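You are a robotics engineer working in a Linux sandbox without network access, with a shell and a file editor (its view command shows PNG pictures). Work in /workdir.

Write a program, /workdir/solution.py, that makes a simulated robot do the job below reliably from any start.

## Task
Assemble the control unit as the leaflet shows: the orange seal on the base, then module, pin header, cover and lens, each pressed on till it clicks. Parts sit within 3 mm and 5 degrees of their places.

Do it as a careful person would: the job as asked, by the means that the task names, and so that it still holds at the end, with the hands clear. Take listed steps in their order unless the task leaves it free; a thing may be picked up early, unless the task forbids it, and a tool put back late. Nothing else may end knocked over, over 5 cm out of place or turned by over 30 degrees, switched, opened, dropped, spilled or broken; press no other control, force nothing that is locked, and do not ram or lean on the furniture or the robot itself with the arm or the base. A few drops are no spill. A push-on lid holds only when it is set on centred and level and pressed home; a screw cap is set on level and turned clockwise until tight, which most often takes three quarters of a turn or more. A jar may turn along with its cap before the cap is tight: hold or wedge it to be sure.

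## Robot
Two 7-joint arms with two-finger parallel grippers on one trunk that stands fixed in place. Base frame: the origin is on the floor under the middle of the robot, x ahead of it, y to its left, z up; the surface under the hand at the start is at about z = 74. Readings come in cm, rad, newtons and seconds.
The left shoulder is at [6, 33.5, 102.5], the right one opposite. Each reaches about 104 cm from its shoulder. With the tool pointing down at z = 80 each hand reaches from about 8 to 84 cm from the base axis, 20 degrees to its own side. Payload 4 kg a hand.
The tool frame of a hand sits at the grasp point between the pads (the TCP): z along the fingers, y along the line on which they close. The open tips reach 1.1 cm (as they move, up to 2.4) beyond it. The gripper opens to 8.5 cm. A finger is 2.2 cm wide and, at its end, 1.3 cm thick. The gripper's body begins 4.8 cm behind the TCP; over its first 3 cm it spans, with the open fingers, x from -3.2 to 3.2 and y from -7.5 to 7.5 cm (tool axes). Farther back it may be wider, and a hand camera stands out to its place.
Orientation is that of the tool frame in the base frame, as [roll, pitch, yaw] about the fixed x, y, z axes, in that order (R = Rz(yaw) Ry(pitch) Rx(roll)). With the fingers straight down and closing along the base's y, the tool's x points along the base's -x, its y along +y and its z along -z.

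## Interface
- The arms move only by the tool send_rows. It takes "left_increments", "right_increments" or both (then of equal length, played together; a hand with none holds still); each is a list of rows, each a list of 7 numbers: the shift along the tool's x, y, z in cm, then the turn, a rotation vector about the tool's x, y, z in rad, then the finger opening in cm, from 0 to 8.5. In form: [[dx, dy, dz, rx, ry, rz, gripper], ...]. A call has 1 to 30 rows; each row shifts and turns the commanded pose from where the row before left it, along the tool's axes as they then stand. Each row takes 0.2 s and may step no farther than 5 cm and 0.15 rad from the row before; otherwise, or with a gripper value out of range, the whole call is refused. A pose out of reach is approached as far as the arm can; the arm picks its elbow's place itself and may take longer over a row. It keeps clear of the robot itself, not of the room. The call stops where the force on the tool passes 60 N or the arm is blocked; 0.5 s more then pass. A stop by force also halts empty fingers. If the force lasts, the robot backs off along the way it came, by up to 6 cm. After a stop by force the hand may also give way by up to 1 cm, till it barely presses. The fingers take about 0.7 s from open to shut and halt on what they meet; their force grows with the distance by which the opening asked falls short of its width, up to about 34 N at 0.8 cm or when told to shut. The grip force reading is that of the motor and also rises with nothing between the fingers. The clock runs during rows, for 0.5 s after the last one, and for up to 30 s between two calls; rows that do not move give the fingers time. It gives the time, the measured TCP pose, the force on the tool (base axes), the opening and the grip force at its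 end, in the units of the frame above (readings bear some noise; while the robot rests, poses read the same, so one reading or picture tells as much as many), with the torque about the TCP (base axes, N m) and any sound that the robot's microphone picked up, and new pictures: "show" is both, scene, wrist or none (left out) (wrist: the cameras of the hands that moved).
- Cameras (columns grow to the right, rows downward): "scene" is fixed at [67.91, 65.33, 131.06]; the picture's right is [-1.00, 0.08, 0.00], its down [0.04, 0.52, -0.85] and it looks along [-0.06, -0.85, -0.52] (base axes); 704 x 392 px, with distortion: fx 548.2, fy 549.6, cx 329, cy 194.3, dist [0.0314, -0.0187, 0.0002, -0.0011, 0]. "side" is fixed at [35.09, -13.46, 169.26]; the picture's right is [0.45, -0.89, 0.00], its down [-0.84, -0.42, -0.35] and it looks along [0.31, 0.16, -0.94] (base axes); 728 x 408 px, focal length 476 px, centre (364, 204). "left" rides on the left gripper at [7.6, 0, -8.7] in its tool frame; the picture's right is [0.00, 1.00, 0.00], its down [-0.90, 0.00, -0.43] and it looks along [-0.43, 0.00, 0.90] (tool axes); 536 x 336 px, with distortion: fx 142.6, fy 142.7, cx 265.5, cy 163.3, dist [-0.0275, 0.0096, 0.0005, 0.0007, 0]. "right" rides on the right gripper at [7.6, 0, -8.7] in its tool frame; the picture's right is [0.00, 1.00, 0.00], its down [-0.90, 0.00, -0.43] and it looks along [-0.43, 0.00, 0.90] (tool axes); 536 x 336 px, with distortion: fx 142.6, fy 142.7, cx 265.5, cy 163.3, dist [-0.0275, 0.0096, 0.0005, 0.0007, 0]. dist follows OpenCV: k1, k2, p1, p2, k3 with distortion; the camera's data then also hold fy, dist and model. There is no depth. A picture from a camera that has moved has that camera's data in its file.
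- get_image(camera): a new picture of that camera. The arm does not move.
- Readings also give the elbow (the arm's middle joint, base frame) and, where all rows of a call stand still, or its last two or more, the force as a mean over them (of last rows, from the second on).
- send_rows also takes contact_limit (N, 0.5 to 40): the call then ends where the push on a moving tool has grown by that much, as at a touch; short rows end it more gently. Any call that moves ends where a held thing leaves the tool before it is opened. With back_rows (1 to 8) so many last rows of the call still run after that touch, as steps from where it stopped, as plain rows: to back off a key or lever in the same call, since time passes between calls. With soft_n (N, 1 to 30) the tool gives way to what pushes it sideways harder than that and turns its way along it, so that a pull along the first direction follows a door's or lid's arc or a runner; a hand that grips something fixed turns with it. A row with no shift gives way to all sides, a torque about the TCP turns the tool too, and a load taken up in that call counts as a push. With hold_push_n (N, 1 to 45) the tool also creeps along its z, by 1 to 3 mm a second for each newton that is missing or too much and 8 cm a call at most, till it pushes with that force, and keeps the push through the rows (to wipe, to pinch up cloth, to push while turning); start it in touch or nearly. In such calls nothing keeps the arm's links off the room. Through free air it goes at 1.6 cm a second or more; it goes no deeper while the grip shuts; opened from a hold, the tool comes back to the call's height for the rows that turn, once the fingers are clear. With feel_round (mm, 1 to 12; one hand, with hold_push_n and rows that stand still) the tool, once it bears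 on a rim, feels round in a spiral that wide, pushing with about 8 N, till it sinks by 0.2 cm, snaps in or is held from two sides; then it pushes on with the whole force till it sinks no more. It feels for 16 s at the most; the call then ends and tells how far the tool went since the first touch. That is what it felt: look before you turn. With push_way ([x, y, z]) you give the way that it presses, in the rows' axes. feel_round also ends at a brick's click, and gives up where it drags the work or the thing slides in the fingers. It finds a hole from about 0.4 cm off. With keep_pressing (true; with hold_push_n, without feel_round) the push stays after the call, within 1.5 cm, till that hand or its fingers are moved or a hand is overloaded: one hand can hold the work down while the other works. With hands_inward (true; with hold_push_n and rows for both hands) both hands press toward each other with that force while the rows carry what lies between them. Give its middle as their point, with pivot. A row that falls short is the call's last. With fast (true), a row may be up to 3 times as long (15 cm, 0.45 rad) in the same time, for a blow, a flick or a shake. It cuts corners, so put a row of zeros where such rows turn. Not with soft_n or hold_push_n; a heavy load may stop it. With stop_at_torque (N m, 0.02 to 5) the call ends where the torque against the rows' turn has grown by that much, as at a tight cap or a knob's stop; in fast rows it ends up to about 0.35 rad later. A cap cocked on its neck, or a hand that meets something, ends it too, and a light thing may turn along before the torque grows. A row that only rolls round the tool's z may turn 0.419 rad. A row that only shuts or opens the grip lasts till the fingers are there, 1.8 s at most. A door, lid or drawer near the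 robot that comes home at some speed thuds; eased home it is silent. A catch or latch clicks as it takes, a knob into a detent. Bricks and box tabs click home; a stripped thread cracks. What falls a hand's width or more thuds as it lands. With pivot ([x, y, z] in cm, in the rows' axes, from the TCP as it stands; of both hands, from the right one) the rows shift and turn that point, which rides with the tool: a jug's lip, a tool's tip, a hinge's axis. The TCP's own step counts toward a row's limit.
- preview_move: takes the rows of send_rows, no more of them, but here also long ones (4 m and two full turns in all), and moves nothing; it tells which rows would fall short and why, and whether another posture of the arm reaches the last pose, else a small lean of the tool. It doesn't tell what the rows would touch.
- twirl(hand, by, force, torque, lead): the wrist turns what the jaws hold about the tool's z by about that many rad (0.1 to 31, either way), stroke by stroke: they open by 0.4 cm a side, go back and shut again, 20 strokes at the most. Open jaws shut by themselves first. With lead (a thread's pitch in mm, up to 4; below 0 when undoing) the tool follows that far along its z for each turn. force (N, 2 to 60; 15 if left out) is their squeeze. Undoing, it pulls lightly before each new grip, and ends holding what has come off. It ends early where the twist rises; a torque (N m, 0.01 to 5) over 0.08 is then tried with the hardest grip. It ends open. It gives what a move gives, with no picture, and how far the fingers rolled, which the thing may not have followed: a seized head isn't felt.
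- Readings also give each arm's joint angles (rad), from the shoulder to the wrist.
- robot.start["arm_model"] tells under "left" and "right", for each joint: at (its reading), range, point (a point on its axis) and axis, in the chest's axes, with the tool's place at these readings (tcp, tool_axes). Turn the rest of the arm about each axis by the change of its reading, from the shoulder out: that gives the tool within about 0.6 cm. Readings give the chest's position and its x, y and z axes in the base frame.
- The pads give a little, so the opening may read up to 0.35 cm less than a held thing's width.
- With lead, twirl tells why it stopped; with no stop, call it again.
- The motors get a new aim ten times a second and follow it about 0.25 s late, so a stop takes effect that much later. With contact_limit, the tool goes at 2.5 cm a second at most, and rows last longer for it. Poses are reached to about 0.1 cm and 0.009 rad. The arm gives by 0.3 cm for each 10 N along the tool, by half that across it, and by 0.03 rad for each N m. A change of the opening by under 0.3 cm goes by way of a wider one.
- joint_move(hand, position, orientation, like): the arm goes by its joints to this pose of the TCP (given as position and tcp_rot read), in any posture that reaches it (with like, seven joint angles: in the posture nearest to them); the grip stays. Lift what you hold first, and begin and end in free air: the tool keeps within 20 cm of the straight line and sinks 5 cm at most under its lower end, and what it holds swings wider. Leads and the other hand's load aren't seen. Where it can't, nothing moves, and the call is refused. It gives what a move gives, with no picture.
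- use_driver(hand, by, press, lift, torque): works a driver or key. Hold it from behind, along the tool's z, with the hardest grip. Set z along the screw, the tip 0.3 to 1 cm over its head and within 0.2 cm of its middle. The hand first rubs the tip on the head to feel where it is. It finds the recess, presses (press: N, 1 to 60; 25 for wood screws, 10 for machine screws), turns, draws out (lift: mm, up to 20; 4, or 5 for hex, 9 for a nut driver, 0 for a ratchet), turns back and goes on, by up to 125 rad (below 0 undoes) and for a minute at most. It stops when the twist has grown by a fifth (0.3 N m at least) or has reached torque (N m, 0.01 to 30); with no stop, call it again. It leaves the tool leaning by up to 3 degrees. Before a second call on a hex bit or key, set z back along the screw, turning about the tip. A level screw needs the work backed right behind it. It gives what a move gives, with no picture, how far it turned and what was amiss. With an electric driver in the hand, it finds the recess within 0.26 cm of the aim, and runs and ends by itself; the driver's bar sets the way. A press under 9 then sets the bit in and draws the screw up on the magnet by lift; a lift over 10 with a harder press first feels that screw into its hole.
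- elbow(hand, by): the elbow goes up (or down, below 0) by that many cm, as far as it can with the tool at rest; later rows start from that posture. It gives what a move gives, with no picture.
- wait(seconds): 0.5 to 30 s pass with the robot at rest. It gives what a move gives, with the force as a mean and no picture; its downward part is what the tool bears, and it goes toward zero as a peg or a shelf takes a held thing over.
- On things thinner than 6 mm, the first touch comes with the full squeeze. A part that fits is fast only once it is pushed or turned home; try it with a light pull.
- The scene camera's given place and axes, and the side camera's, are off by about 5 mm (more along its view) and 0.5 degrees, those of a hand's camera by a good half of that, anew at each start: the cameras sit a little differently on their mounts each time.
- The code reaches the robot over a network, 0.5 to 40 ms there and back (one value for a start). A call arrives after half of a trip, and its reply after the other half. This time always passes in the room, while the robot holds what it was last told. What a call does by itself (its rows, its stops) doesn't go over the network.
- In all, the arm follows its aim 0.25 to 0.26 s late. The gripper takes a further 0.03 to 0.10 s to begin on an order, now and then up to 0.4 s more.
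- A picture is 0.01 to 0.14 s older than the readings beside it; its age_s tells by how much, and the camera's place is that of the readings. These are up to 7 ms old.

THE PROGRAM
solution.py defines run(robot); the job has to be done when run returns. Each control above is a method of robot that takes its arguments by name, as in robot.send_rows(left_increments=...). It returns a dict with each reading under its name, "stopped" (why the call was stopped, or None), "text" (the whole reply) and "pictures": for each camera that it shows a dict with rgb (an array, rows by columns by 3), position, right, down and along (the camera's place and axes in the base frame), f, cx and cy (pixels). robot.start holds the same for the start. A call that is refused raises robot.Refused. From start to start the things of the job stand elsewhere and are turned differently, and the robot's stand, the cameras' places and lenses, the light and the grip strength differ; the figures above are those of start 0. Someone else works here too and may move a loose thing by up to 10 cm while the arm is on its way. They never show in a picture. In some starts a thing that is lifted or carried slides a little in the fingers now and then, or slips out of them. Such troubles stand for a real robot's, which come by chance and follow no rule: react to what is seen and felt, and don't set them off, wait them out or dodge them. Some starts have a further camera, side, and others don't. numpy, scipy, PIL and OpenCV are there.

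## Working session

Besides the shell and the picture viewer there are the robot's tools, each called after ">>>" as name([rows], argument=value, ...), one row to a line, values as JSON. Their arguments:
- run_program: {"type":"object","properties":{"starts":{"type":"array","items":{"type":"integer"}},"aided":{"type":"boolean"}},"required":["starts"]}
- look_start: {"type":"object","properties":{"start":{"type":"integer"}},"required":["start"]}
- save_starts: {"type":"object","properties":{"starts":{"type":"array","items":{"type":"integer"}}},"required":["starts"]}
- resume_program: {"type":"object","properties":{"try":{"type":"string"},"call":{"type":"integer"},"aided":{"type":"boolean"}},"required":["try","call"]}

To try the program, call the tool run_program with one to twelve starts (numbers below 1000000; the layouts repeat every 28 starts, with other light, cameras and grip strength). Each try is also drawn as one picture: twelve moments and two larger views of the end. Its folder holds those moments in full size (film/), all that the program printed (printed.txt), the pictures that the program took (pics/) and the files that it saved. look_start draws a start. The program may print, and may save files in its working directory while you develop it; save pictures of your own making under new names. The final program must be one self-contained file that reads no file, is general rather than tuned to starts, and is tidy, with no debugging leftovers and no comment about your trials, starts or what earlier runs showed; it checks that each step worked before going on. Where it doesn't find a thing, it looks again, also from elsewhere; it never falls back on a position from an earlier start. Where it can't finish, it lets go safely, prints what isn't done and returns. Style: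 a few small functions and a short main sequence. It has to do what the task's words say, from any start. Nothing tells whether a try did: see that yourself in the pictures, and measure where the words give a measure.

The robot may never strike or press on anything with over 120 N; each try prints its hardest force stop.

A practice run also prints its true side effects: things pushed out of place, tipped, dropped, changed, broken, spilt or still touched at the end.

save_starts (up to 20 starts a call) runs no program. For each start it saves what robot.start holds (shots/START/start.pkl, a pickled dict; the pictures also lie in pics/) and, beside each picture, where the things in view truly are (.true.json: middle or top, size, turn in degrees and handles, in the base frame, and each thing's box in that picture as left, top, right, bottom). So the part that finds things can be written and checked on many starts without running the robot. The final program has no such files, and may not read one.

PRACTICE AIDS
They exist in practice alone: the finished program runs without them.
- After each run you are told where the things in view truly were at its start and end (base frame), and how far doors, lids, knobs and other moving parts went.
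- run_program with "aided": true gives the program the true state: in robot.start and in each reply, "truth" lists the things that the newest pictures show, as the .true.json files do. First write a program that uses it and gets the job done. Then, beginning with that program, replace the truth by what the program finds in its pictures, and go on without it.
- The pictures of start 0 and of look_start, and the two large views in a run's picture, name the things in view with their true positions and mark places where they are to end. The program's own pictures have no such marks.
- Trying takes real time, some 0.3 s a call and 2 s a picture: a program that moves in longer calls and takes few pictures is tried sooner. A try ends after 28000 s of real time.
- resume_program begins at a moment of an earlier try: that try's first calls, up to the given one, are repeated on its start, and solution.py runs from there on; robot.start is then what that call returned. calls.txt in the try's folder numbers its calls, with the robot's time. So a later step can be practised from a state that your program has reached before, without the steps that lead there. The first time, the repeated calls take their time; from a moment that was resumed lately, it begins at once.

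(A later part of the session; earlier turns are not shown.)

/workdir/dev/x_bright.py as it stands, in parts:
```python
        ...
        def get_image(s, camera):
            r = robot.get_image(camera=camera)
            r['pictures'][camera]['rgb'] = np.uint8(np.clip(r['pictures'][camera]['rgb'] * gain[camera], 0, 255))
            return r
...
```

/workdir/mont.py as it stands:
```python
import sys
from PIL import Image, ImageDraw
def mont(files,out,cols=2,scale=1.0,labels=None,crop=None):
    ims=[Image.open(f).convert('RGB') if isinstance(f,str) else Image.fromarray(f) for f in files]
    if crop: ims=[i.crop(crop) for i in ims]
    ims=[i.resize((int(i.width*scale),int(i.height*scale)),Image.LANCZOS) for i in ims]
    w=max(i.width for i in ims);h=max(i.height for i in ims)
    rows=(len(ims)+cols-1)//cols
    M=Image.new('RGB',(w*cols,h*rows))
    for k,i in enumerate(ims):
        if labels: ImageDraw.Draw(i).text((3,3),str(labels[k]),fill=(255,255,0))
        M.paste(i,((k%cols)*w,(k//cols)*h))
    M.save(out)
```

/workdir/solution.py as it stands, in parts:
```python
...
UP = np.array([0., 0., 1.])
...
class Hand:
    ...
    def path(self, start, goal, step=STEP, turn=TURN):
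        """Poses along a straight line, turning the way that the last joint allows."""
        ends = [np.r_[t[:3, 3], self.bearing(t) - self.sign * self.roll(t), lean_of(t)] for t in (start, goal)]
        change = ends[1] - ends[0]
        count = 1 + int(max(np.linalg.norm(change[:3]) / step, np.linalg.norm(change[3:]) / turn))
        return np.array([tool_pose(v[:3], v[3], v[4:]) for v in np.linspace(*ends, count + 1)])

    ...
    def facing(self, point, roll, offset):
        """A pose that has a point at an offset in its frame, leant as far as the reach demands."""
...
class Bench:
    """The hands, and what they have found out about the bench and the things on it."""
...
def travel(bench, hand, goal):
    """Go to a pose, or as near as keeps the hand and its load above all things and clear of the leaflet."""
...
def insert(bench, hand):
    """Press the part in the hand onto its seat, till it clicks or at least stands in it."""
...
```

View /workdir/runs/045_start3015/film.png

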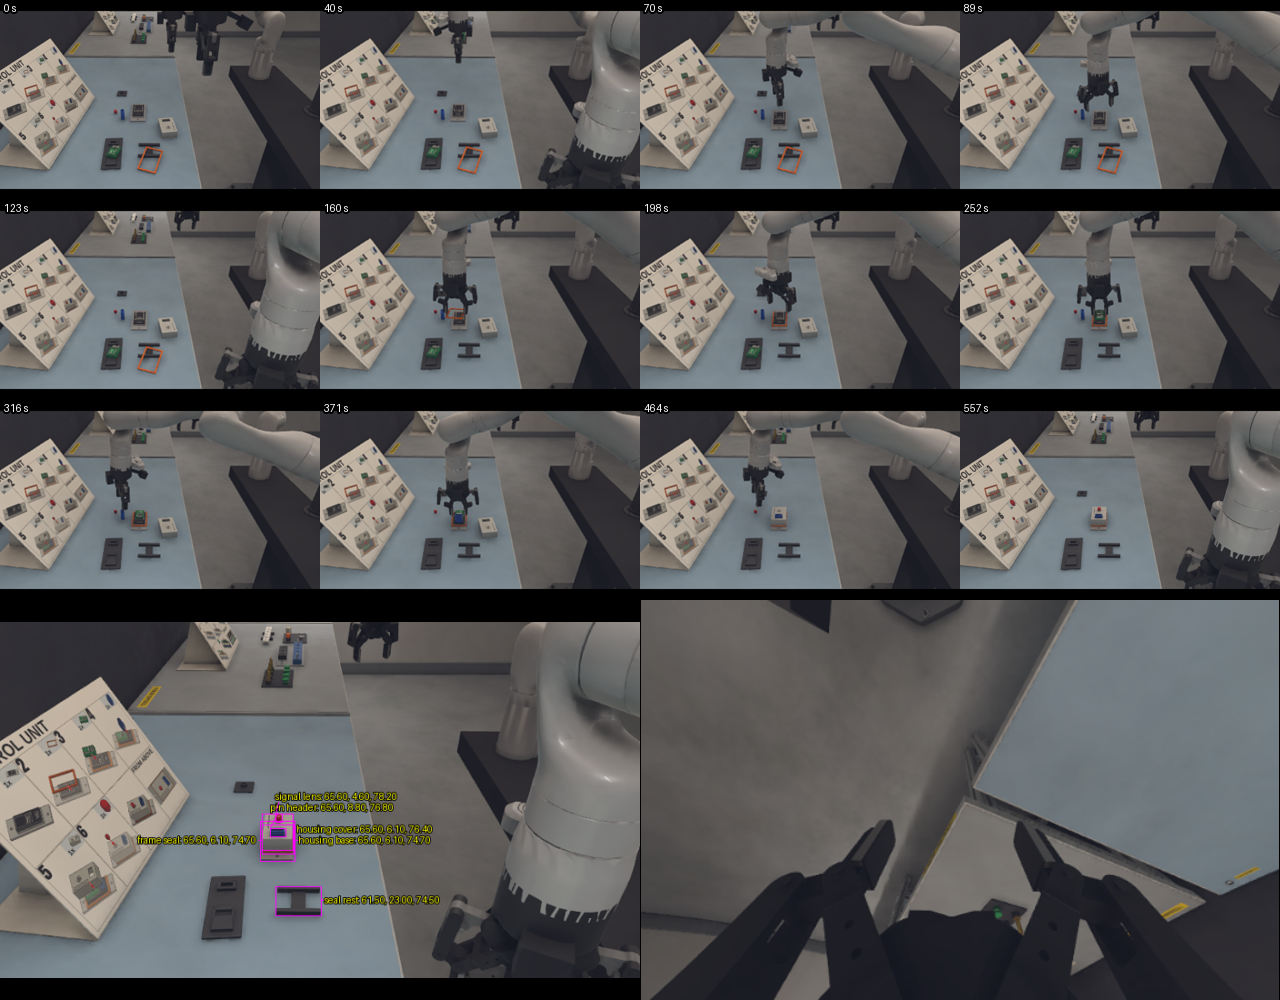

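>>> run_program(starts=[3023,71234,152871,263518,348905,417762,509433,628190,733347,846021,901558,977704])

```text
start 3023: the program ran to its end; ended at 872 s after 558 calls; force stops 0; side effects: none; picture: runs/046_start3023/film.png
truly, at the start (base frame, cm): housing base middle [47.0, -24.6, 74.7], turned 177.0 degrees; frame seal middle [48.0, 12.0, 75.0], turned 77.0 degrees; driver module middle [71.0, 22.4, 74.8], turned 53.0 degrees; pin header middle [60.6, -15.7, 75.8], turned 46.0 degrees; housing cover middle [44.8, -11.9, 75.5], turned 147.0 degrees; signal lens middle [66.6, -2.5, 74.8], turned 168.0 degrees; seal rest middle [51.5, 13.0, 74.5], turned -90.0 degrees; header stand middle [63.5, 14.0, 74.6], turned -90.0 degrees; lens stand middle [64.5, -24.0, 74.6], turned -90.0 degrees
truly, at the end (base frame, cm): housing base middle [47.6, -24.5, 74.7], turned 178.0 degrees; frame seal middle [47.5, -24.5, 74.7], turned 178.0 degrees; driver module middle [48.8, -24.5, 76.0], turned 179.0 degrees; pin header middle [44.9, -24.4, 76.8], turned -2.0 degrees; housing cover middle [47.6, -24.5, 76.4], turned 178.0 degrees; signal lens middle [49.1, -24.5, 78.2], turned 169.0 degrees; lens stand middle [64.5, -24.0, 74.6], turned -90.0 degrees
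Trying again: the seal has slipped out of the fingers.
Trying again: the lens has slipped out of the fingers.
Trying again: the fingers missed the lens.
The control unit is assembled.

start 71234: the program ran to its end; ended at 890 s after 565 calls; force stops 0; side effects: none; picture: runs/046_start71234/film.png
truly, at the start (base frame, cm): housing base middle [48.8, 6.2, 74.7], turned 42.0 degrees; frame seal middle [67.7, 26.2, 74.5], turned 86.0 degrees; driver module middle [65.3, 16.2, 75.0], turned -89.0 degrees; pin header middle [53.9, -9.1, 75.8], turned -119.0 degrees; housing cover middle [67.6, -30.9, 75.5], turned 52.0 degrees; signal lens middle [66.3, -12.0, 74.8], turned -106.0 degrees; seal rest middle [51.5, 18.0, 74.5], turned -90.0 degrees; header stand middle [62.1, 24.4, 74.6], turned -81.0 degrees; lens stand middle [64.5, -19.0, 74.6], turned -90.0 degrees
truly, at the end (base frame, cm): housing base middle [49.0, 6.4, 74.7], turned 42.0 degrees; frame seal middle [49.0, 6.4, 74.7], turned 42.0 degrees; driver module middle [48.1, 5.6, 76.0], turned 42.0 degrees; pin header middle [51.0, 8.2, 76.8], turned -139.0 degrees; housing cover middle [49.0, 6.4, 76.4], turned 42.0 degrees; header stand middle [62.1, 24.4, 74.6], turned -81.0 degrees; seal rest middle [51.5, 18.0, 74.5], turned -90.0 degrees
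Trying again: the fingers missed the seal.
Trying again: the fingers missed the seal.
Trying again: the module has slipped out of the fingers.
The control unit is assembled.

start 152871: the program ran to its end; ended at 524 s after 341 calls; force stops 0; side effects: none; picture: runs/046_start152871/film.png
truly, at the start (base frame, cm): housing base middle [66.2, 0.8, 74.7], turned 90.0 degrees; frame seal middle [61.0, 27.6, 75.0], turned -107.0 degrees; driver module middle [72.8, 25.1, 75.7], turned -105.0 degrees; pin header middle [72.1, 4.8, 75.8], turned -172.0 degrees; housing cover middle [55.0, 12.1, 75.5], turned -81.0 degrees; signal lens middle [75.4, 1.5, 74.8], turned -115.0 degrees; seal rest middle [61.5, 23.0, 74.5], turned -90.0 degrees; header stand middle [73.4, 24.0, 74.6], turned -87.0 degrees
truly, at the end (base frame, cm): housing base middle [66.0, 0.2, 74.7], turned 91.0 degrees; frame seal middle [66.0, 0.3, 74.7], turned 91.0 degrees; driver module middle [66.0, -1.0, 76.0], turned 91.0 degrees; pin header middle [65.9, 2.9, 76.8], turned 90.0 degrees; housing cover middle [66.0, 0.2, 76.4], turned 90.0 degrees; signal lens middle [66.0, -1.3, 78.2], turned -177.0 degrees; seal rest middle [61.5, 23.0, 74.5], turned -90.0 degrees
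The control unit is assembled.

start 263518: the program ran to its end; ended at 458 s after 324 calls; force stops 0; side effects: none; picture: runs/046_start263518/film.png
truly, at the start (base frame, cm): housing base middle [66.5, -1.0, 74.7], turned 166.0 degrees; frame seal middle [53.0, -8.9, 74.2], turned -48.0 degrees; driver module middle [61.7, 28.5, 74.8], turned -174.0 degrees; pin header middle [58.9, 21.3, 75.8], turned 171.0 degrees; housing cover middle [55.8, -24.2, 75.5], turned 168.0 degrees; signal lens middle [61.8, -35.7, 74.8], turned 137.0 degrees; lens stand middle [69.5, -24.0, 74.6], turned -90.0 degrees; seal rest middle [56.5, 13.0, 74.5], turned -90.0 degrees; header stand middle [68.5, 14.0, 74.6], turned -90.0 degrees
truly, at the end (base frame, cm): housing base middle [66.4, -1.0, 74.7], turned 167.0 degrees; frame seal middle [66.4, -1.0, 74.7], turned -13.0 degrees; driver module middle [67.6, -1.2, 76.0], turned 167.0 degrees; pin header middle [63.8, -0.4, 76.8], turned -14.0 degrees; housing cover middle [66.4, -1.0, 76.4], turned 167.0 degrees; signal lens middle [67.9, -1.3, 78.2], turned -73.0 degrees
The control unit is assembled.

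start 348905: the program ran to its end; ended at 565 s after 380 calls; force stops 0; side effects: none; picture: runs/046_start348905/film.png
truly, at the start (base frame, cm): housing base middle [56.1, -8.8, 74.7], turned -84.0 degrees; frame seal middle [65.9, 11.5, 74.2], turned 87.0 degrees; driver module middle [62.6, 35.5, 74.8], turned -158.0 degrees; pin header middle [58.3, 5.7, 75.8], turned -64.0 degrees; housing cover middle [63.8, -23.4, 75.5], turned 96.0 degrees; signal lens middle [74.6, 8.4, 74.8], turned -176.0 degrees; seal rest middle [61.5, 23.0, 74.5], turned -90.0 degrees; header stand middle [73.5, 24.0, 74.6], turned -90.0 degrees; lens stand middle [74.5, -14.0, 74.6], turned -90.0 degrees
truly, at the end (base frame, cm): housing base middle [55.8, -8.9, 74.7], turned -86.0 degrees; frame seal middle [55.8, -8.9, 74.7], turned 94.0 degrees; driver module middle [55.7, -7.7, 76.0], turned -86.0 degrees; pin header middle [56.0, -11.6, 76.8], turned 95.0 degrees; housing cover middle [55.8, -8.9, 76.4], turned -85.0 degrees; signal lens middle [55.6, -7.4, 78.2], turned 24.0 degrees; seal rest middle [61.5, 23.0, 74.5], turned -90.0 degrees
Trying again: the seal has slipped out of the fingers.
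The control unit is assembled.

start 417762: the program ran to its end; ended at 786 s after 528 calls; force stops 0; side effects: none; picture: runs/046_start417762/film.png
truly, at the start (base frame, cm): housing base middle [48.8, 6.2, 74.7], turned 42.0 degrees; frame seal middle [67.8, 26.2, 74.5], turned 86.0 degrees; driver module middle [65.3, 16.2, 75.0], turned -89.0 degrees; pin header middle [53.9, -9.1, 75.8], turned -119.0 degrees; housing cover middle [67.6, -30.9, 75.5], turned 52.0 degrees; signal lens middle [66.3, -12.0, 74.8], turned -106.0 degrees; seal rest middle [51.5, 18.0, 74.5], turned -90.0 degrees; header stand middle [62.1, 24.3, 74.6], turned -81.0 degrees; lens stand middle [64.5, -19.0, 74.6], turned -90.0 degrees; control unit leaflet middle [86.6, -11.4, 87.3], turned -95.0 degrees
truly, at the end (base frame, cm): housing base middle [48.8, 6.2, 74.7], turned 42.0 degrees; frame seal middle [48.8, 6.2, 74.7], turned -139.0 degrees; driver module middle [47.9, 5.4, 76.0], turned 40.0 degrees; pin header middle [50.9, 8.0, 76.8], turned -138.0 degrees; housing cover middle [48.8, 6.2, 76.4], turned 41.0 degrees; signal lens middle [47.7, 5.2, 78.2], turned -64.0 degrees; header stand middle [62.1, 24.3, 74.6], turned -81.0 degrees; seal rest middle [51.5, 18.0, 74.5], turned -90.0 degrees; brass stem middle [63.5, -90.5, 77.3], turned -90.0 degrees
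Trying again: the seal has slipped out of the fingers.
Trying again: the seal has slipped out of the fingers.
Trying again: the module has slipped out of the fingers.
Trying again: the module has slipped out of the fingers.
The control unit is assembled.

start 509433: the program ran to its end; ended at 496 s after 332 calls; force stops 0; side effects: none; picture: runs/046_start509433/film.png
truly, at the start (base frame, cm): housing base middle [56.8, -9.0, 74.7], turned -112.0 degrees; frame seal middle [59.3, 22.6, 74.9], turned -87.0 degrees; driver module middle [63.3, 4.7, 74.8], turned -54.0 degrees; pin header middle [73.2, 2.5, 75.8], turned -35.0 degrees; housing cover middle [48.2, 7.1, 75.5], turned -138.0 degrees; signal lens middle [68.4, -5.3, 74.8], turned 40.0 degrees; seal rest middle [55.7, 24.8, 74.5], turned -96.0 degrees; lens stand middle [69.5, -14.0, 74.6], turned -90.0 degrees; header stand middle [68.5, 24.0, 74.6], turned -90.0 degrees
truly, at the end (base frame, cm): housing base middle [62.4, -5.6, 74.7], turned -110.0 degrees; frame seal middle [62.5, -5.6, 74.7], turned -110.0 degrees; driver module middle [62.9, -4.5, 76.0], turned -110.0 degrees; pin header middle [61.5, -8.2, 76.8], turned -110.0 degrees; housing cover middle [62.4, -5.6, 76.4], turned -110.0 degrees; signal lens middle [63.0, -4.2, 78.2], turned -157.0 degrees; seal rest middle [55.7, 24.8, 74.5], turned -96.0 degrees; brass stem middle [68.5, -85.5, 77.3], turned -90.0 degrees; header stand middle [68.5, 24.0, 74.6], turned -90.0 degrees
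The control unit is assembled.

start 628190: the program ran to its end; ended at 455 s after 320 calls; force stops 0; side effects: none; picture: runs/046_start628190/film.png
truly, at the start (base frame, cm): housing base middle [66.5, -1.0, 74.7], turned 166.0 degrees; frame seal middle [53.0, -8.9, 74.2], turned -48.0 degrees; driver module middle [61.7, 28.5, 74.8], turned -174.0 degrees; pin header middle [58.9, 21.3, 75.8], turned 171.0 degrees; housing cover middle [55.8, -24.2, 75.5], turned 168.0 degrees; signal lens middle [61.8, -35.7, 74.8], turned 137.0 degrees; seal rest middle [56.5, 13.0, 74.5], turned -90.0 degrees; header stand middle [68.5, 14.0, 74.6], turned -90.0 degrees; lens stand middle [69.5, -24.0, 74.6], turned -90.0 degrees
truly, at the end (base frame, cm): housing base middle [66.6, -0.6, 74.7], turned 165.0 degrees; frame seal middle [66.6, -0.6, 74.7], turned -15.0 degrees; driver module middle [67.8, -0.9, 76.0], turned 165.0 degrees; pin header middle [64.0, 0.1, 76.8], turned -14.0 degrees; housing cover middle [66.6, -0.6, 76.4], turned 165.0 degrees; signal lens middle [68.1, -1.0, 78.2], turned -73.0 degrees
The control unit is assembled.

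start 733347: the program ran to its end; ended at 648 s after 417 calls; force stops 0; side effects: none; picture: runs/046_start733347/film.png
truly, at the start (base frame, cm): housing base middle [47.0, -24.6, 74.7], turned 177.0 degrees; frame seal middle [48.0, 12.0, 75.0], turned 77.0 degrees; driver module middle [71.0, 22.4, 74.8], turned 53.0 degrees; pin header middle [60.6, -15.7, 75.8], turned 46.0 degrees; housing cover middle [44.8, -11.9, 75.5], turned 147.0 degrees; signal lens middle [66.6, -2.5, 74.8], turned 168.0 degrees; seal rest middle [51.5, 13.0, 74.5], turned -90.0 degrees; header stand middle [63.5, 14.0, 74.6], turned -90.0 degrees; lens stand middle [64.5, -24.0, 74.6], turned -90.0 degrees
truly, at the end (base frame, cm): housing base middle [46.8, -24.3, 74.7], turned 177.0 degrees; frame seal middle [46.9, -24.3, 74.7], turned -3.0 degrees; driver module middle [48.0, -24.3, 76.0], turned 177.0 degrees; pin header middle [44.1, -24.1, 76.8], turned -3.0 degrees; housing cover middle [46.8, -24.3, 76.4], turned 177.0 degrees; signal lens middle [48.3, -24.3, 78.2], turned 87.0 degrees; lens stand middle [64.5, -24.0, 74.6], turned -90.0 degrees
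Trying again: the module has slipped out of the fingers.
Trying again: the cover has slipped out of the fingers.
The control unit is assembled.

start 846021: the program ran to its end; ended at 491 s after 335 calls; force stops 0; side effects: none; picture: runs/046_start846021/film.png
truly, at the start (base frame, cm): housing base middle [56.8, -9.0, 74.7], turned -112.0 degrees; frame seal middle [59.3, 22.5, 74.9], turned -87.0 degrees; driver module middle [63.3, 4.7, 74.8], turned -54.0 degrees; pin header middle [73.2, 2.5, 75.8], turned -35.0 degrees; housing cover middle [48.2, 7.1, 75.5], turned -139.0 degrees; signal lens middle [68.4, -5.3, 74.8], turned 40.0 degrees; seal rest middle [55.7, 24.7, 74.5], turned -96.0 degrees; header stand middle [68.5, 24.0, 74.6], turned -90.0 degrees; lens stand middle [69.5, -14.0, 74.6], turned -90.0 degrees
truly, at the end (base frame, cm): housing base middle [56.7, -9.0, 74.7], turned -112.0 degrees; frame seal middle [56.8, -9.0, 74.7], turned -112.0 degrees; driver module middle [57.2, -7.9, 76.0], turned -113.0 degrees; pin header middle [55.7, -11.5, 76.8], turned -112.0 degrees; housing cover middle [56.7, -9.0, 76.4], turned -113.0 degrees; signal lens middle [57.3, -7.6, 78.2], turned -30.0 degrees; seal rest middle [55.7, 24.7, 74.5], turned -96.0 degrees; brass stem middle [68.5, -85.5, 77.3], turned -90.0 degrees; header stand middle [68.5, 24.0, 74.6], turned -90.0 degrees
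The control unit is assembled.

start 901558: the program ran to its end; ended at 695 s after 460 calls; force stops 0; side effects: none; picture: runs/046_start901558/film.png
truly, at the start (base frame, cm): housing base middle [63.0, -12.4, 74.7], turned 151.0 degrees; frame seal middle [60.5, 22.9, 74.2], turned -171.0 degrees; driver module middle [74.3, -13.9, 74.8], turned -116.0 degrees; pin header middle [48.4, -0.1, 75.8], turned -25.0 degrees; housing cover middle [58.1, -32.2, 75.5], turned -143.0 degrees; signal lens middle [57.5, -25.1, 74.8], turned 19.0 degrees; seal rest middle [56.5, 13.0, 74.5], turned -90.0 degrees; header stand middle [68.5, 14.0, 74.6], turned -90.0 degrees; lens stand middle [69.5, -24.0, 74.6], turned -90.0 degrees
truly, at the end (base frame, cm): housing base middle [62.9, -12.7, 74.7], turned 150.0 degrees; frame seal middle [62.9, -12.7, 74.7], turned 150.0 degrees; driver module middle [64.0, -13.3, 76.0], turned 151.0 degrees; pin header middle [60.6, -11.4, 76.8], turned 151.0 degrees; housing cover middle [62.9, -12.7, 76.4], turned 150.0 degrees; signal lens middle [64.2, -13.4, 78.2], turned 84.0 degrees
Trying again: the seal has slipped out of the fingers.
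Trying again: the header has slipped out of the fingers.
Trying again: the lens is no longer where it was.
The control unit is assembled.

start 977704: the program ran to its end; ended at 519 s after 336 calls; force stops 0; side effects: none; picture: runs/046_start977704/film.png
truly, at the start (base frame, cm): housing base middle [56.0, -11.0, 74.7], turned -93.0 degrees; frame seal middle [50.5, 2.8, 74.2], turned 130.0 degrees; driver module middle [65.2, 2.8, 74.8], turned 156.0 degrees; pin header middle [60.0, 15.6, 76.8], turned 126.0 degrees; housing cover middle [71.9, -7.7, 75.5], turned 113.0 degrees; signal lens middle [49.1, -7.5, 74.8], turned -137.0 degrees; seal rest middle [56.5, 13.0, 74.5], turned -90.0 degrees; header stand middle [68.5, 14.0, 74.6], turned -90.0 degrees; lens stand middle [69.5, -24.0, 74.6], turned -90.0 degrees
truly, at the end (base frame, cm): housing base middle [55.9, -10.8, 74.7], turned -93.0 degrees; frame seal middle [55.9, -10.8, 74.7], turned 87.0 degrees; driver module middle [55.9, -9.6, 76.0], turned -93.0 degrees; pin header middle [55.7, -13.5, 76.8], turned -93.0 degrees; housing cover middle [55.9, -10.8, 76.4], turned -93.0 degrees; signal lens middle [55.9, -9.3, 78.2], turned 118.0 degrees
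The control unit is assembled.
```

View /workdir/runs/046_start71234/film.png

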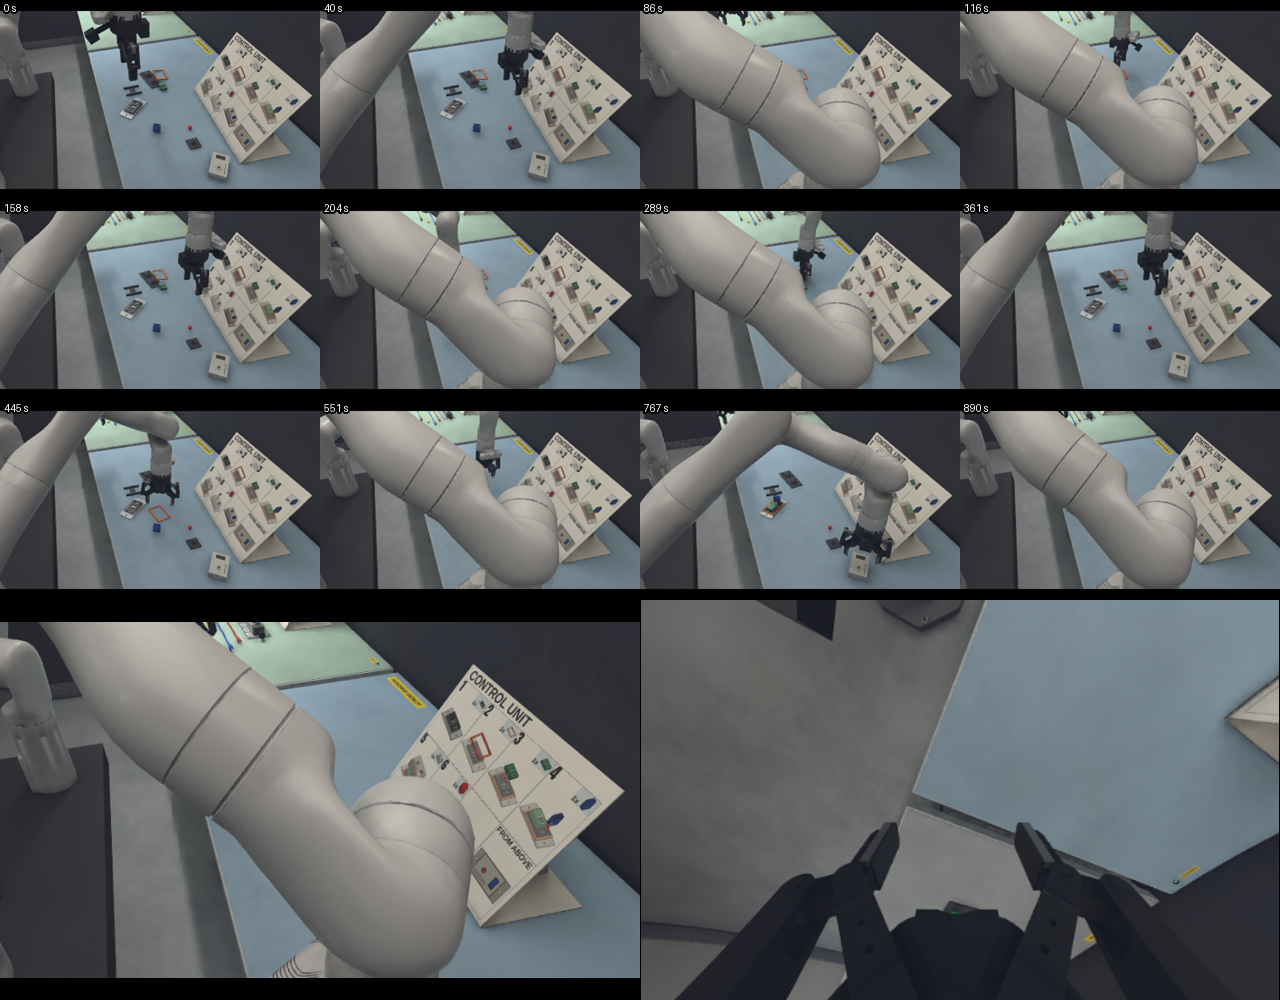

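```bash
cd /workdir; ls runs/046_start71234/film; ls runs/046_start71234/pics/*.png | tail -6; tail -12 runs/046_start71234/calls.txt
```

```text
00_0s.png
01_40s.png
02_86s.png
03_116s.png
04_158s.png
05_204s.png
06_289s.png
07_361s.png
08_445s.png
09_551s.png
10_767s.png
11_890s.png
runs/046_start71234/pics/535_right.png
runs/046_start71234/pics/567_right.png
runs/046_start71234/pics/570_right.png
runs/046_start71234/pics/573_right.png
runs/046_start71234/pics/577_right.png
runs/046_start71234/pics/595_right.png
554 873.1 s send_rows
555 874.2 s send_rows
556 875.5 s send_rows
557 876.6 s send_rows
558 877.8 s send_rows
559 879.3 s send_rows
560 881.2 s send_rows
561 882.8 s send_rows
562 883.7 s send_rows
563 885.4 s send_rows
564 886.3 s send_rows
565 889.9 s send_rows
```

```bash
cd /workdir; cmp solution.py old/tidy3.py && cat old/tidy3.py - > solution.py <<'E'


def run(robot):
    bench = Bench(robot)
    hand = bench.hands[0]
    travel(bench, hand, hand.facing(np.array([49, 6.4, 76.]), .55, 8 * UP))
    reply = robot.get_image(camera="left")
    cv2.imwrite("check.png", reply["pictures"]["left"]["rgb"][..., ::-1])
E
```

```text
(no output)
```

>>> resume_program(try="046_start71234", call=565)

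```text
start 71234: the program ran to its end; ended at 873 s after 2 calls; force stops 0; side effects: none; picture: runs/047_start71234/film.png
truly, at the start (base frame, cm): housing base middle [48.8, 6.2, 74.7], turned 42.0 degrees; frame seal middle [67.7, 26.2, 74.5], turned 86.0 degrees; driver module middle [65.3, 16.2, 75.0], turned -89.0 degrees; pin header middle [53.9, -9.1, 75.8], turned -119.0 degrees; housing cover middle [67.6, -30.9, 75.5], turned 52.0 degrees; signal lens middle [66.3, -12.0, 74.8], turned -106.0 degrees; seal rest middle [51.5, 18.0, 74.5], turned -90.0 degrees; header stand middle [62.1, 24.4, 74.6], turned -81.0 degrees; lens stand middle [64.5, -19.0, 74.6], turned -90.0 degrees
truly, at the end (base frame, cm): housing base middle [48.8, 6.2, 74.7], turned 42.0 degrees; frame seal middle [67.7, 26.1, 74.5], turned 88.0 degrees; driver module middle [65.3, 16.2, 75.0], turned -89.0 degrees; pin header middle [53.9, -9.1, 75.8], turned -119.0 degrees; housing cover middle [67.6, -30.9, 75.5], turned 52.0 degrees; seal rest middle [51.5, 18.0, 74.5], turned -90.0 degrees; header stand middle [62.1, 24.4, 74.6], turned -81.0 degrees; lens stand middle [64.5, -19.0, 74.6], turned -90.0 degrees; control unit leaflet middle [90.3, -11.3, 87.3], turned -96.0 degrees
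```

```bash
cd /workdir; cp old/tidy3.py solution.py; ls -d runs/047*; ls runs/047*
```

```text
runs/047_start71234
calls.txt
check.png
film
film.png
pics
printed.txt
solution.py
```

View /workdir/runs/047_start71234/film.png

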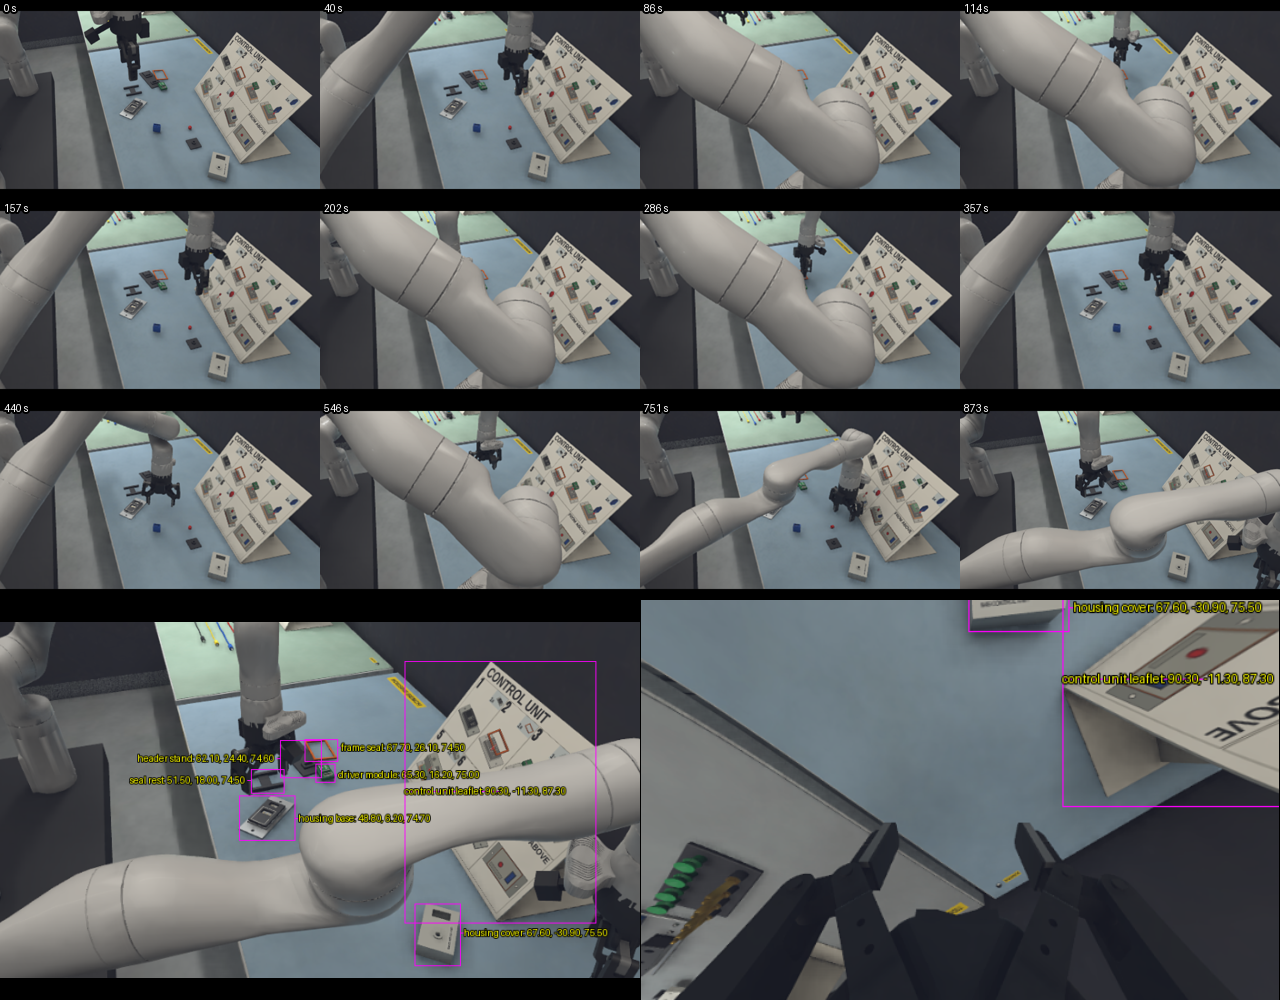

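```bash
cd /workdir; cmp solution.py old/tidy3.py; wc -l runs/047_start71234/calls.txt; paste <(awk '{print $1,$2,$4}' runs/046_start71234/calls.txt) <(awk '{print $2,$4}' runs/047_start71234/calls.txt) | awk '{d=$2-$4; if (d-p>0.7||p-d>0.7) print; p=d}' | head -12; python3 - <<'E'
import sys;sys.path.insert(0,'.')
from mont import mont
import cv2
mont([cv2.imread(f)[...,::-1] for f in ('runs/046_start71234/pics/577_right.png','runs/046_start71234/pics/595_right.png')],'pics/m.png',2)
E
```

```text
567 runs/047_start71234/calls.txt
45 90.0 send_rows	89.2 send_rows
46 91.5 send_rows	89.9 send_rows
86 174.3 send_rows	172.0 send_rows
202 353.8 send_rows	350.7 send_rows
203 355.3 send_rows	351.4 send_rows
335 567.9 send_rows	565.6 send_rows
406 671.0 send_rows	672.5 send_rows
409 675.7 send_rows	676.0 send_rows
412 680.4 send_rows	677.7 send_rows
415 688.4 send_rows	681.1 send_rows
417 692.9 send_rows	683.4 send_rows
418 694.4 send_rows	684.1 send_rows
```

View /workdir/pics/m.png

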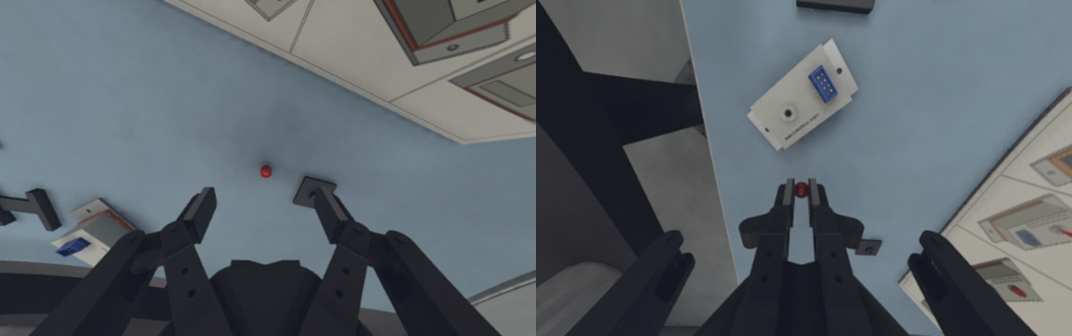

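>>> run_program(starts=[5995,5996,5997,5998,6000,6001,6003,6004,6005,6007,6011,6015])

```text
start 5995: the program ran to its end; ended at 1250 s after 858 calls; force stops 0; side effects: none; picture: runs/048_start5995/film.png
truly, at the start (base frame, cm): housing base middle [45.8, -23.9, 74.7], turned 1.0 degrees; frame seal middle [49.8, 25.7, 74.2], turned 60.0 degrees; driver module middle [49.0, 2.2, 74.8], turned -27.0 degrees; pin header middle [50.4, -4.5, 75.8], turned -6.0 degrees; housing cover middle [57.8, -11.4, 75.5], turned 158.0 degrees; signal lens middle [69.7, -25.7, 74.8], turned 97.0 degrees; seal rest middle [51.5, 13.0, 74.5], turned -90.0 degrees; lens stand middle [64.5, -24.0, 74.6], turned -90.0 degrees; header stand middle [63.5, 14.0, 74.6], turned -90.0 degrees
truly, at the end (base frame, cm): housing base middle [46.4, -23.8, 74.7], turned 0.0 degrees; frame seal middle [46.3, -23.8, 74.7], turned 0.0 degrees; driver module middle [45.2, -23.8, 76.0], turned 0.0 degrees; pin header middle [49.1, -23.8, 76.8], turned 0.0 degrees; housing cover middle [46.4, -23.8, 76.4], turned 0.0 degrees; signal lens middle [44.9, -23.8, 78.2], turned 97.0 degrees; lens stand middle [64.5, -24.0, 74.6], turned -90.0 degrees
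Trying again: the seal has slipped out of the fingers.
Trying again: the fingers missed the seal.
Trying again: the fingers missed the seal.
Trying again: the seal has slipped out of the fingers.
Trying again: the seal has slipped out of the fingers.
Trying again: the seal has slipped out of the fingers.
Trying again: the fingers missed the seal.
Trying again: the seal has slipped out of the fingers.
The control unit is assembled.

start 5996: the program ran to its end; ended at 596 s after 397 calls; force stops 0; side effects: none; picture: runs/048_start5996/film.png
truly, at the start (base frame, cm): housing base middle [71.0, -6.4, 74.7], turned -118.0 degrees; frame seal middle [57.7, 26.0, 74.2], turned -121.0 degrees; driver module middle [72.2, 5.0, 75.3], turned -10.0 degrees; pin header middle [58.2, -1.5, 75.8], turned 111.0 degrees; housing cover middle [54.5, -28.5, 75.5], turned -47.0 degrees; signal lens middle [57.8, -17.1, 74.8], turned -1.0 degrees; seal rest middle [56.5, 8.0, 74.5], turned -90.0 degrees; lens stand middle [69.5, -29.0, 74.6], turned -90.0 degrees; header stand middle [68.5, 9.0, 74.6], turned -90.0 degrees
truly, at the end (base frame, cm): housing base middle [71.1, -6.6, 74.7], turned -119.0 degrees; frame seal middle [71.1, -6.6, 74.7], turned -119.0 degrees; driver module middle [71.7, -5.5, 76.0], turned -119.0 degrees; pin header middle [69.8, -9.0, 76.8], turned 61.0 degrees; housing cover middle [71.1, -6.6, 76.4], turned -119.0 degrees; signal lens middle [71.9, -5.3, 78.2], turned 90.0 degrees; lens stand middle [69.5, -29.0, 74.6], turned -90.0 degrees
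The control unit is assembled.

start 5997: the program ran to its end; ended at 518 s after 338 calls; force stops 0; side effects: none; picture: runs/048_start5997/film.png
truly, at the start (base frame, cm): housing base middle [49.5, -6.7, 74.7], turned -93.0 degrees; frame seal middle [65.2, 20.4, 74.9], turned 131.0 degrees; driver module middle [64.3, -0.2, 74.8], turned 85.0 degrees; pin header middle [73.3, -5.3, 75.8], turned 83.0 degrees; housing cover middle [55.4, -29.9, 75.5], turned -94.0 degrees; signal lens middle [59.7, -1.7, 74.8], turned 159.0 degrees; seal rest middle [56.5, 18.0, 74.5], turned -90.0 degrees; lens stand middle [69.5, -19.0, 74.6], turned -90.0 degrees; header stand middle [71.0, 16.5, 74.6], turned -81.0 degrees
truly, at the end (base frame, cm): housing base middle [49.7, -6.7, 74.7], turned -92.0 degrees; frame seal middle [49.7, -6.7, 74.7], turned 88.0 degrees; driver module middle [49.7, -5.5, 76.0], turned -91.0 degrees; pin header middle [49.6, -9.4, 76.8], turned -92.0 degrees; housing cover middle [49.7, -6.7, 76.4], turned -91.0 degrees; signal lens middle [49.7, -5.2, 78.2], turned 72.0 degrees; seal rest middle [56.5, 18.0, 74.5], turned -90.0 degrees
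The control unit is assembled.

start 5998: the program ran to its end; ended at 494 s after 350 calls; force stops 0; side effects: none; picture: runs/048_start5998/film.png
truly, at the start (base frame, cm): housing base middle [57.9, -5.2, 74.7], turned 177.0 degrees; frame seal middle [58.7, 23.6, 74.2], turned 163.0 degrees; driver module middle [49.3, 11.3, 74.8], turned 91.0 degrees; pin header middle [67.7, -13.2, 75.8], turned -87.0 degrees; housing cover middle [75.3, -4.2, 75.5], turned -133.0 degrees; signal lens middle [54.0, -16.3, 74.8], turned -62.0 degrees; lens stand middle [69.5, -24.0, 74.6], turned -90.0 degrees; seal rest middle [56.5, 13.0, 74.5], turned -90.0 degrees; header stand middle [68.5, 14.0, 74.6], turned -90.0 degrees
truly, at the end (base frame, cm): housing base middle [53.1, 1.1, 74.7], turned 178.0 degrees; frame seal middle [53.2, 1.1, 74.7], turned -2.0 degrees; driver module middle [54.3, 1.1, 76.0], turned 178.0 degrees; pin header middle [50.4, 1.2, 76.8], turned -2.0 degrees; housing cover middle [53.1, 1.1, 76.4], turned 178.0 degrees; signal lens middle [54.6, 1.1, 78.2], turned 120.0 degrees
The control unit is assembled.

start 6000: the program ran to its end; ended at 554 s after 356 calls; force stops 0; side effects: none; picture: runs/048_start6000/film.png
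truly, at the start (base frame, cm): housing base middle [58.6, -24.5, 74.7], turned 10.0 degrees; frame seal middle [60.3, 13.6, 75.1], turned -36.0 degrees; driver module middle [61.3, 28.8, 74.8], turned -139.0 degrees; pin header middle [60.9, -7.8, 75.8], turned -112.0 degrees; housing cover middle [67.5, -5.4, 75.5], turned -99.0 degrees; signal lens middle [74.2, -3.9, 74.8], turned 152.0 degrees; lens stand middle [74.5, -24.0, 74.6], turned -90.0 degrees; seal rest middle [56.6, 14.5, 74.5], turned -92.0 degrees; header stand middle [73.5, 14.0, 74.6], turned -90.0 degrees
truly, at the end (base frame, cm): housing base middle [58.9, -24.0, 74.7], turned 11.0 degrees; frame seal middle [58.9, -24.1, 74.7], turned 11.0 degrees; driver module middle [57.7, -24.2, 76.0], turned 11.0 degrees; pin header middle [61.6, -23.5, 76.8], turned -169.0 degrees; housing cover middle [58.9, -24.0, 76.4], turned 11.0 degrees; signal lens middle [57.5, -24.3, 78.2], turned -2.0 degrees
The control unit is assembled.

start 6001: the program ran to its end; ended at 514 s after 343 calls; force stops 0; side effects: none; picture: runs/048_start6001/film.png
truly, at the start (base frame, cm): housing base middle [52.9, 10.5, 74.7], turned -59.0 degrees; frame seal middle [53.1, 24.8, 74.2], turned -81.0 degrees; driver module middle [64.6, 7.3, 74.8], turned 107.0 degrees; pin header middle [73.0, 40.8, 75.8], turned 112.0 degrees; housing cover middle [77.9, 1.8, 75.5], turned 17.0 degrees; signal lens middle [56.7, -3.8, 74.8], turned -3.0 degrees; seal rest middle [61.5, 28.0, 74.5], turned -90.0 degrees; header stand middle [73.5, 29.0, 74.6], turned -90.0 degrees; lens stand middle [74.5, -9.0, 74.6], turned -90.0 degrees
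truly, at the end (base frame, cm): housing base middle [53.2, 10.7, 74.7], turned -58.0 degrees; frame seal middle [53.2, 10.6, 74.7], turned -58.0 degrees; driver module middle [52.5, 11.7, 76.0], turned -58.0 degrees; pin header middle [54.6, 8.4, 76.8], turned 122.0 degrees; housing cover middle [53.2, 10.7, 76.4], turned -58.0 degrees; signal lens middle [52.4, 11.9, 78.2], turned -77.0 degrees; seal rest middle [61.5, 28.0, 74.5], turned -90.0 degrees; brass stem middle [73.5, -80.5, 77.3], turned -90.0 degrees; header stand middle [73.5, 29.0, 74.6], turned -90.0 degrees
The control unit is assembled.

start 6003: the program ran to its end; ended at 686 s after 446 calls; force stops 0; side effects: none; picture: runs/048_start6003/film.png
truly, at the start (base frame, cm): housing base middle [61.0, 3.6, 74.7], turned -174.0 degrees; frame seal middle [47.7, 7.1, 74.2], turned 118.0 degrees; driver module middle [46.8, 29.6, 74.8], turned -44.0 degrees; pin header middle [69.2, 39.5, 75.8], turned -53.0 degrees; housing cover middle [59.3, -7.0, 75.5], turned 95.0 degrees; signal lens middle [64.1, 15.5, 74.8], turned -63.0 degrees; seal rest middle [56.5, 28.0, 74.5], turned -90.0 degrees; lens stand middle [69.5, -9.0, 74.6], turned -90.0 degrees; header stand middle [68.5, 29.0, 74.6], turned -90.0 degrees
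truly, at the end (base frame, cm): housing base middle [60.7, 3.1, 74.7], turned -175.0 degrees; frame seal middle [60.8, 3.1, 74.7], turned 5.0 degrees; driver module middle [61.9, 3.2, 76.0], turned -175.0 degrees; pin header middle [58.1, 2.9, 76.8], turned 5.0 degrees; housing cover middle [60.7, 3.1, 76.4], turned -175.0 degrees; signal lens middle [62.2, 3.2, 78.2], turned 6.0 degrees; seal rest middle [56.5, 28.0, 74.5], turned -90.0 degrees; brass stem middle [68.5, -80.5, 77.3], turned -90.0 degrees; header stand middle [68.5, 29.0, 74.6], turned -90.0 degrees; stem stand middle [65.5, -88.0, 74.9], turned -90.0 degrees
Trying again: the module has slipped out of the fingers.
The control unit is assembled.

start 6004: the program ran to its end; ended at 534 s after 368 calls; force stops 0; side effects: none; picture: runs/048_start6004/film.png
truly, at the start (base frame, cm): housing base middle [65.7, -7.7, 74.7], turned 5.0 degrees; frame seal middle [62.3, -17.2, 74.2], turned -157.0 degrees; driver module middle [72.1, 12.0, 75.4], turned 32.0 degrees; pin header middle [76.2, 0.1, 75.8], turned -173.0 degrees; housing cover middle [51.0, -2.4, 75.5], turned -140.0 degrees; signal lens middle [62.7, -34.9, 74.8], turned -161.0 degrees; lens stand middle [69.5, -29.0, 74.6], turned -90.0 degrees; seal rest middle [56.5, 8.0, 74.5], turned -90.0 degrees; header stand middle [68.9, 12.3, 74.6], turned -109.0 degrees
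truly, at the end (base frame, cm): housing base middle [65.9, -7.8, 74.7], turned 5.0 degrees; frame seal middle [65.9, -7.8, 74.7], turned -176.0 degrees; driver module middle [64.7, -7.9, 76.0], turned 5.0 degrees; pin header middle [68.6, -7.6, 76.8], turned -175.0 degrees; housing cover middle [65.9, -7.8, 76.4], turned 4.0 degrees; signal lens middle [64.4, -7.9, 78.2], turned -162.0 degrees; lens stand middle [69.5, -29.0, 74.6], turned -90.0 degrees
The control unit is assembled.

start 6005: the program ran to its end; ended at 889 s after 591 calls; force stops 0; side effects: none; picture: runs/048_start6005/film.png
truly, at the start (base frame, cm): housing base middle [57.6, -7.2, 74.7], turned 12.0 degrees; frame seal middle [52.7, -21.2, 74.2], turned 76.0 degrees; driver module middle [70.3, 23.1, 74.8], turned -179.0 degrees; pin header middle [70.0, 1.6, 74.7], turned 93.0 degrees; housing cover middle [60.5, -34.7, 75.5], turned -140.0 degrees; signal lens middle [50.8, 5.8, 74.8], turned -143.0 degrees; seal rest middle [51.5, 13.0, 74.5], turned -90.0 degrees; lens stand middle [64.5, -24.0, 74.6], turned -90.0 degrees; header stand middle [68.3, 11.2, 74.6], turned -84.0 degrees
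truly, at the end (base frame, cm): housing base middle [57.9, -7.1, 74.7], turned 11.0 degrees; frame seal middle [57.9, -7.2, 74.7], turned 11.0 degrees; driver module middle [56.8, -7.4, 76.0], turned 11.0 degrees; pin header middle [60.6, -6.6, 76.8], turned -169.0 degrees; housing cover middle [57.9, -7.1, 76.4], turned 12.0 degrees; signal lens middle [56.5, -7.4, 78.2], turned 91.0 degrees; lens stand middle [64.5, -24.0, 74.6], turned -90.0 degrees
Trying again: the lens has slipped out of the fingers.
The control unit is assembled.

start 6007: the program ran to its end; ended at 1895 s after 1239 calls; force stops 0; side effects: none; picture: runs/048_start6007/film.png
truly, at the start (base frame, cm): housing base middle [57.3, -5.2, 74.7], turned 135.0 degrees; frame seal middle [48.6, 18.2, 74.2], turned -151.0 degrees; driver module middle [69.7, 19.8, 75.3], turned -13.0 degrees; pin header middle [60.2, 30.6, 75.8], turned -127.0 degrees; housing cover middle [60.5, 10.9, 75.5], turned -123.0 degrees; signal lens middle [57.3, -15.2, 74.8], turned 164.0 degrees; seal rest middle [56.5, 23.0, 74.5], turned -90.0 degrees; lens stand middle [69.5, -14.0, 74.6], turned -90.0 degrees; header stand middle [72.7, 19.3, 74.6], turned -95.0 degrees
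truly, at the end (base frame, cm): housing base middle [57.7, -4.9, 74.7], turned 138.0 degrees; frame seal middle [57.7, -4.9, 74.7], turned 138.0 degrees; driver module middle [58.5, -5.7, 76.0], turned 139.0 degrees; pin header middle [55.6, -3.1, 76.8], turned 138.0 degrees; housing cover middle [57.7, -4.9, 76.4], turned 138.0 degrees; signal lens middle [58.8, -5.9, 78.2], turned -154.0 degrees; seal rest middle [56.5, 23.0, 74.5], turned -90.0 degrees; brass stem middle [68.5, -85.5, 77.3], turned -90.0 degrees
Trying again: the seal has slipped out of the fingers.
Trying again: the module has slipped out of the fingers.
Trying again: the module has slipped out of the fingers.
Trying again: the lens does not go home.
Trying again: the fingers missed the lens.
Trying again: the fingers missed the lens.
Trying again: the fingers missed the lens.
Trying again: the fingers missed the lens.
Trying again: the fingers missed the lens.
Trying again: the fingers missed the lens.
Trying again: the fingers missed the lens.
Trying again: the fingers missed the lens.
Trying again: the lens could not be taken as it lay.
Trying again: something is in the way to the lens.
The control unit is assembled.

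start 6011: the program ran to its end; ended at 657 s after 446 calls; force stops 0; side effects: none; picture: runs/048_start6011/film.png
truly, at the start (base frame, cm): housing base middle [66.2, 0.8, 74.7], turned 90.0 degrees; frame seal middle [61.0, 27.6, 75.0], turned -107.0 degrees; driver module middle [72.8, 25.1, 75.7], turned -105.0 degrees; pin header middle [72.1, 4.8, 75.8], turned -172.0 degrees; housing cover middle [55.0, 12.1, 75.5], turned -81.0 degrees; signal lens middle [75.4, 1.5, 74.8], turned -115.0 degrees; seal rest middle [61.5, 23.0, 74.5], turned -90.0 degrees; lens stand middle [74.5, -14.0, 74.6], turned -90.0 degrees; header stand middle [73.4, 24.0, 74.6], turned -87.0 degrees
truly, at the end (base frame, cm): housing base middle [66.6, 1.3, 74.7], turned 89.0 degrees; frame seal middle [66.6, 1.2, 74.7], turned 89.0 degrees; driver module middle [66.5, 0.1, 76.0], turned 89.0 degrees; pin header middle [66.6, 4.0, 76.8], turned 89.0 degrees; housing cover middle [66.6, 1.3, 76.4], turned 89.0 degrees; signal lens middle [66.5, -0.2, 78.2], turned -121.0 degrees; seal rest middle [61.5, 23.0, 74.5], turned -90.0 degrees
Trying again: the seal has slipped out of the fingers.
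Trying again: the cover has slipped out of the fingers.
The control unit is assembled.

start 6015: the program ran to its end; ended at 726 s after 463 calls; force stops 0; side effects: none; picture: runs/048_start6015/film.png
truly, at the start (base frame, cm): housing base middle [66.9, -15.5, 74.7], turned 80.0 degrees; frame seal middle [77.8, 36.2, 74.2], turned -172.0 degrees; driver module middle [58.5, 11.4, 74.8], turned -178.0 degrees; pin header middle [82.8, -0.2, 75.8], turned -152.0 degrees; housing cover middle [61.7, 2.6, 75.5], turned 32.0 degrees; signal lens middle [75.4, -22.5, 74.8], turned 12.0 degrees; seal rest middle [66.5, 23.0, 74.5], turned -90.0 degrees
truly, at the end (base frame, cm): housing base middle [67.0, -15.3, 74.7], turned 80.0 degrees; frame seal middle [67.0, -15.3, 74.7], turned 80.0 degrees; driver module middle [66.8, -16.5, 76.0], turned 80.0 degrees; pin header middle [67.5, -12.6, 76.8], turned -99.0 degrees; housing cover middle [67.0, -15.3, 76.4], turned 80.0 degrees; signal lens middle [66.8, -16.8, 78.2], turned -22.0 degrees; seal rest middle [66.5, 23.0, 74.5], turned -90.0 degrees
Trying again: the seal has slipped out of the fingers.
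Trying again: the seal has slipped out of the fingers.
The control unit is assembled.
```

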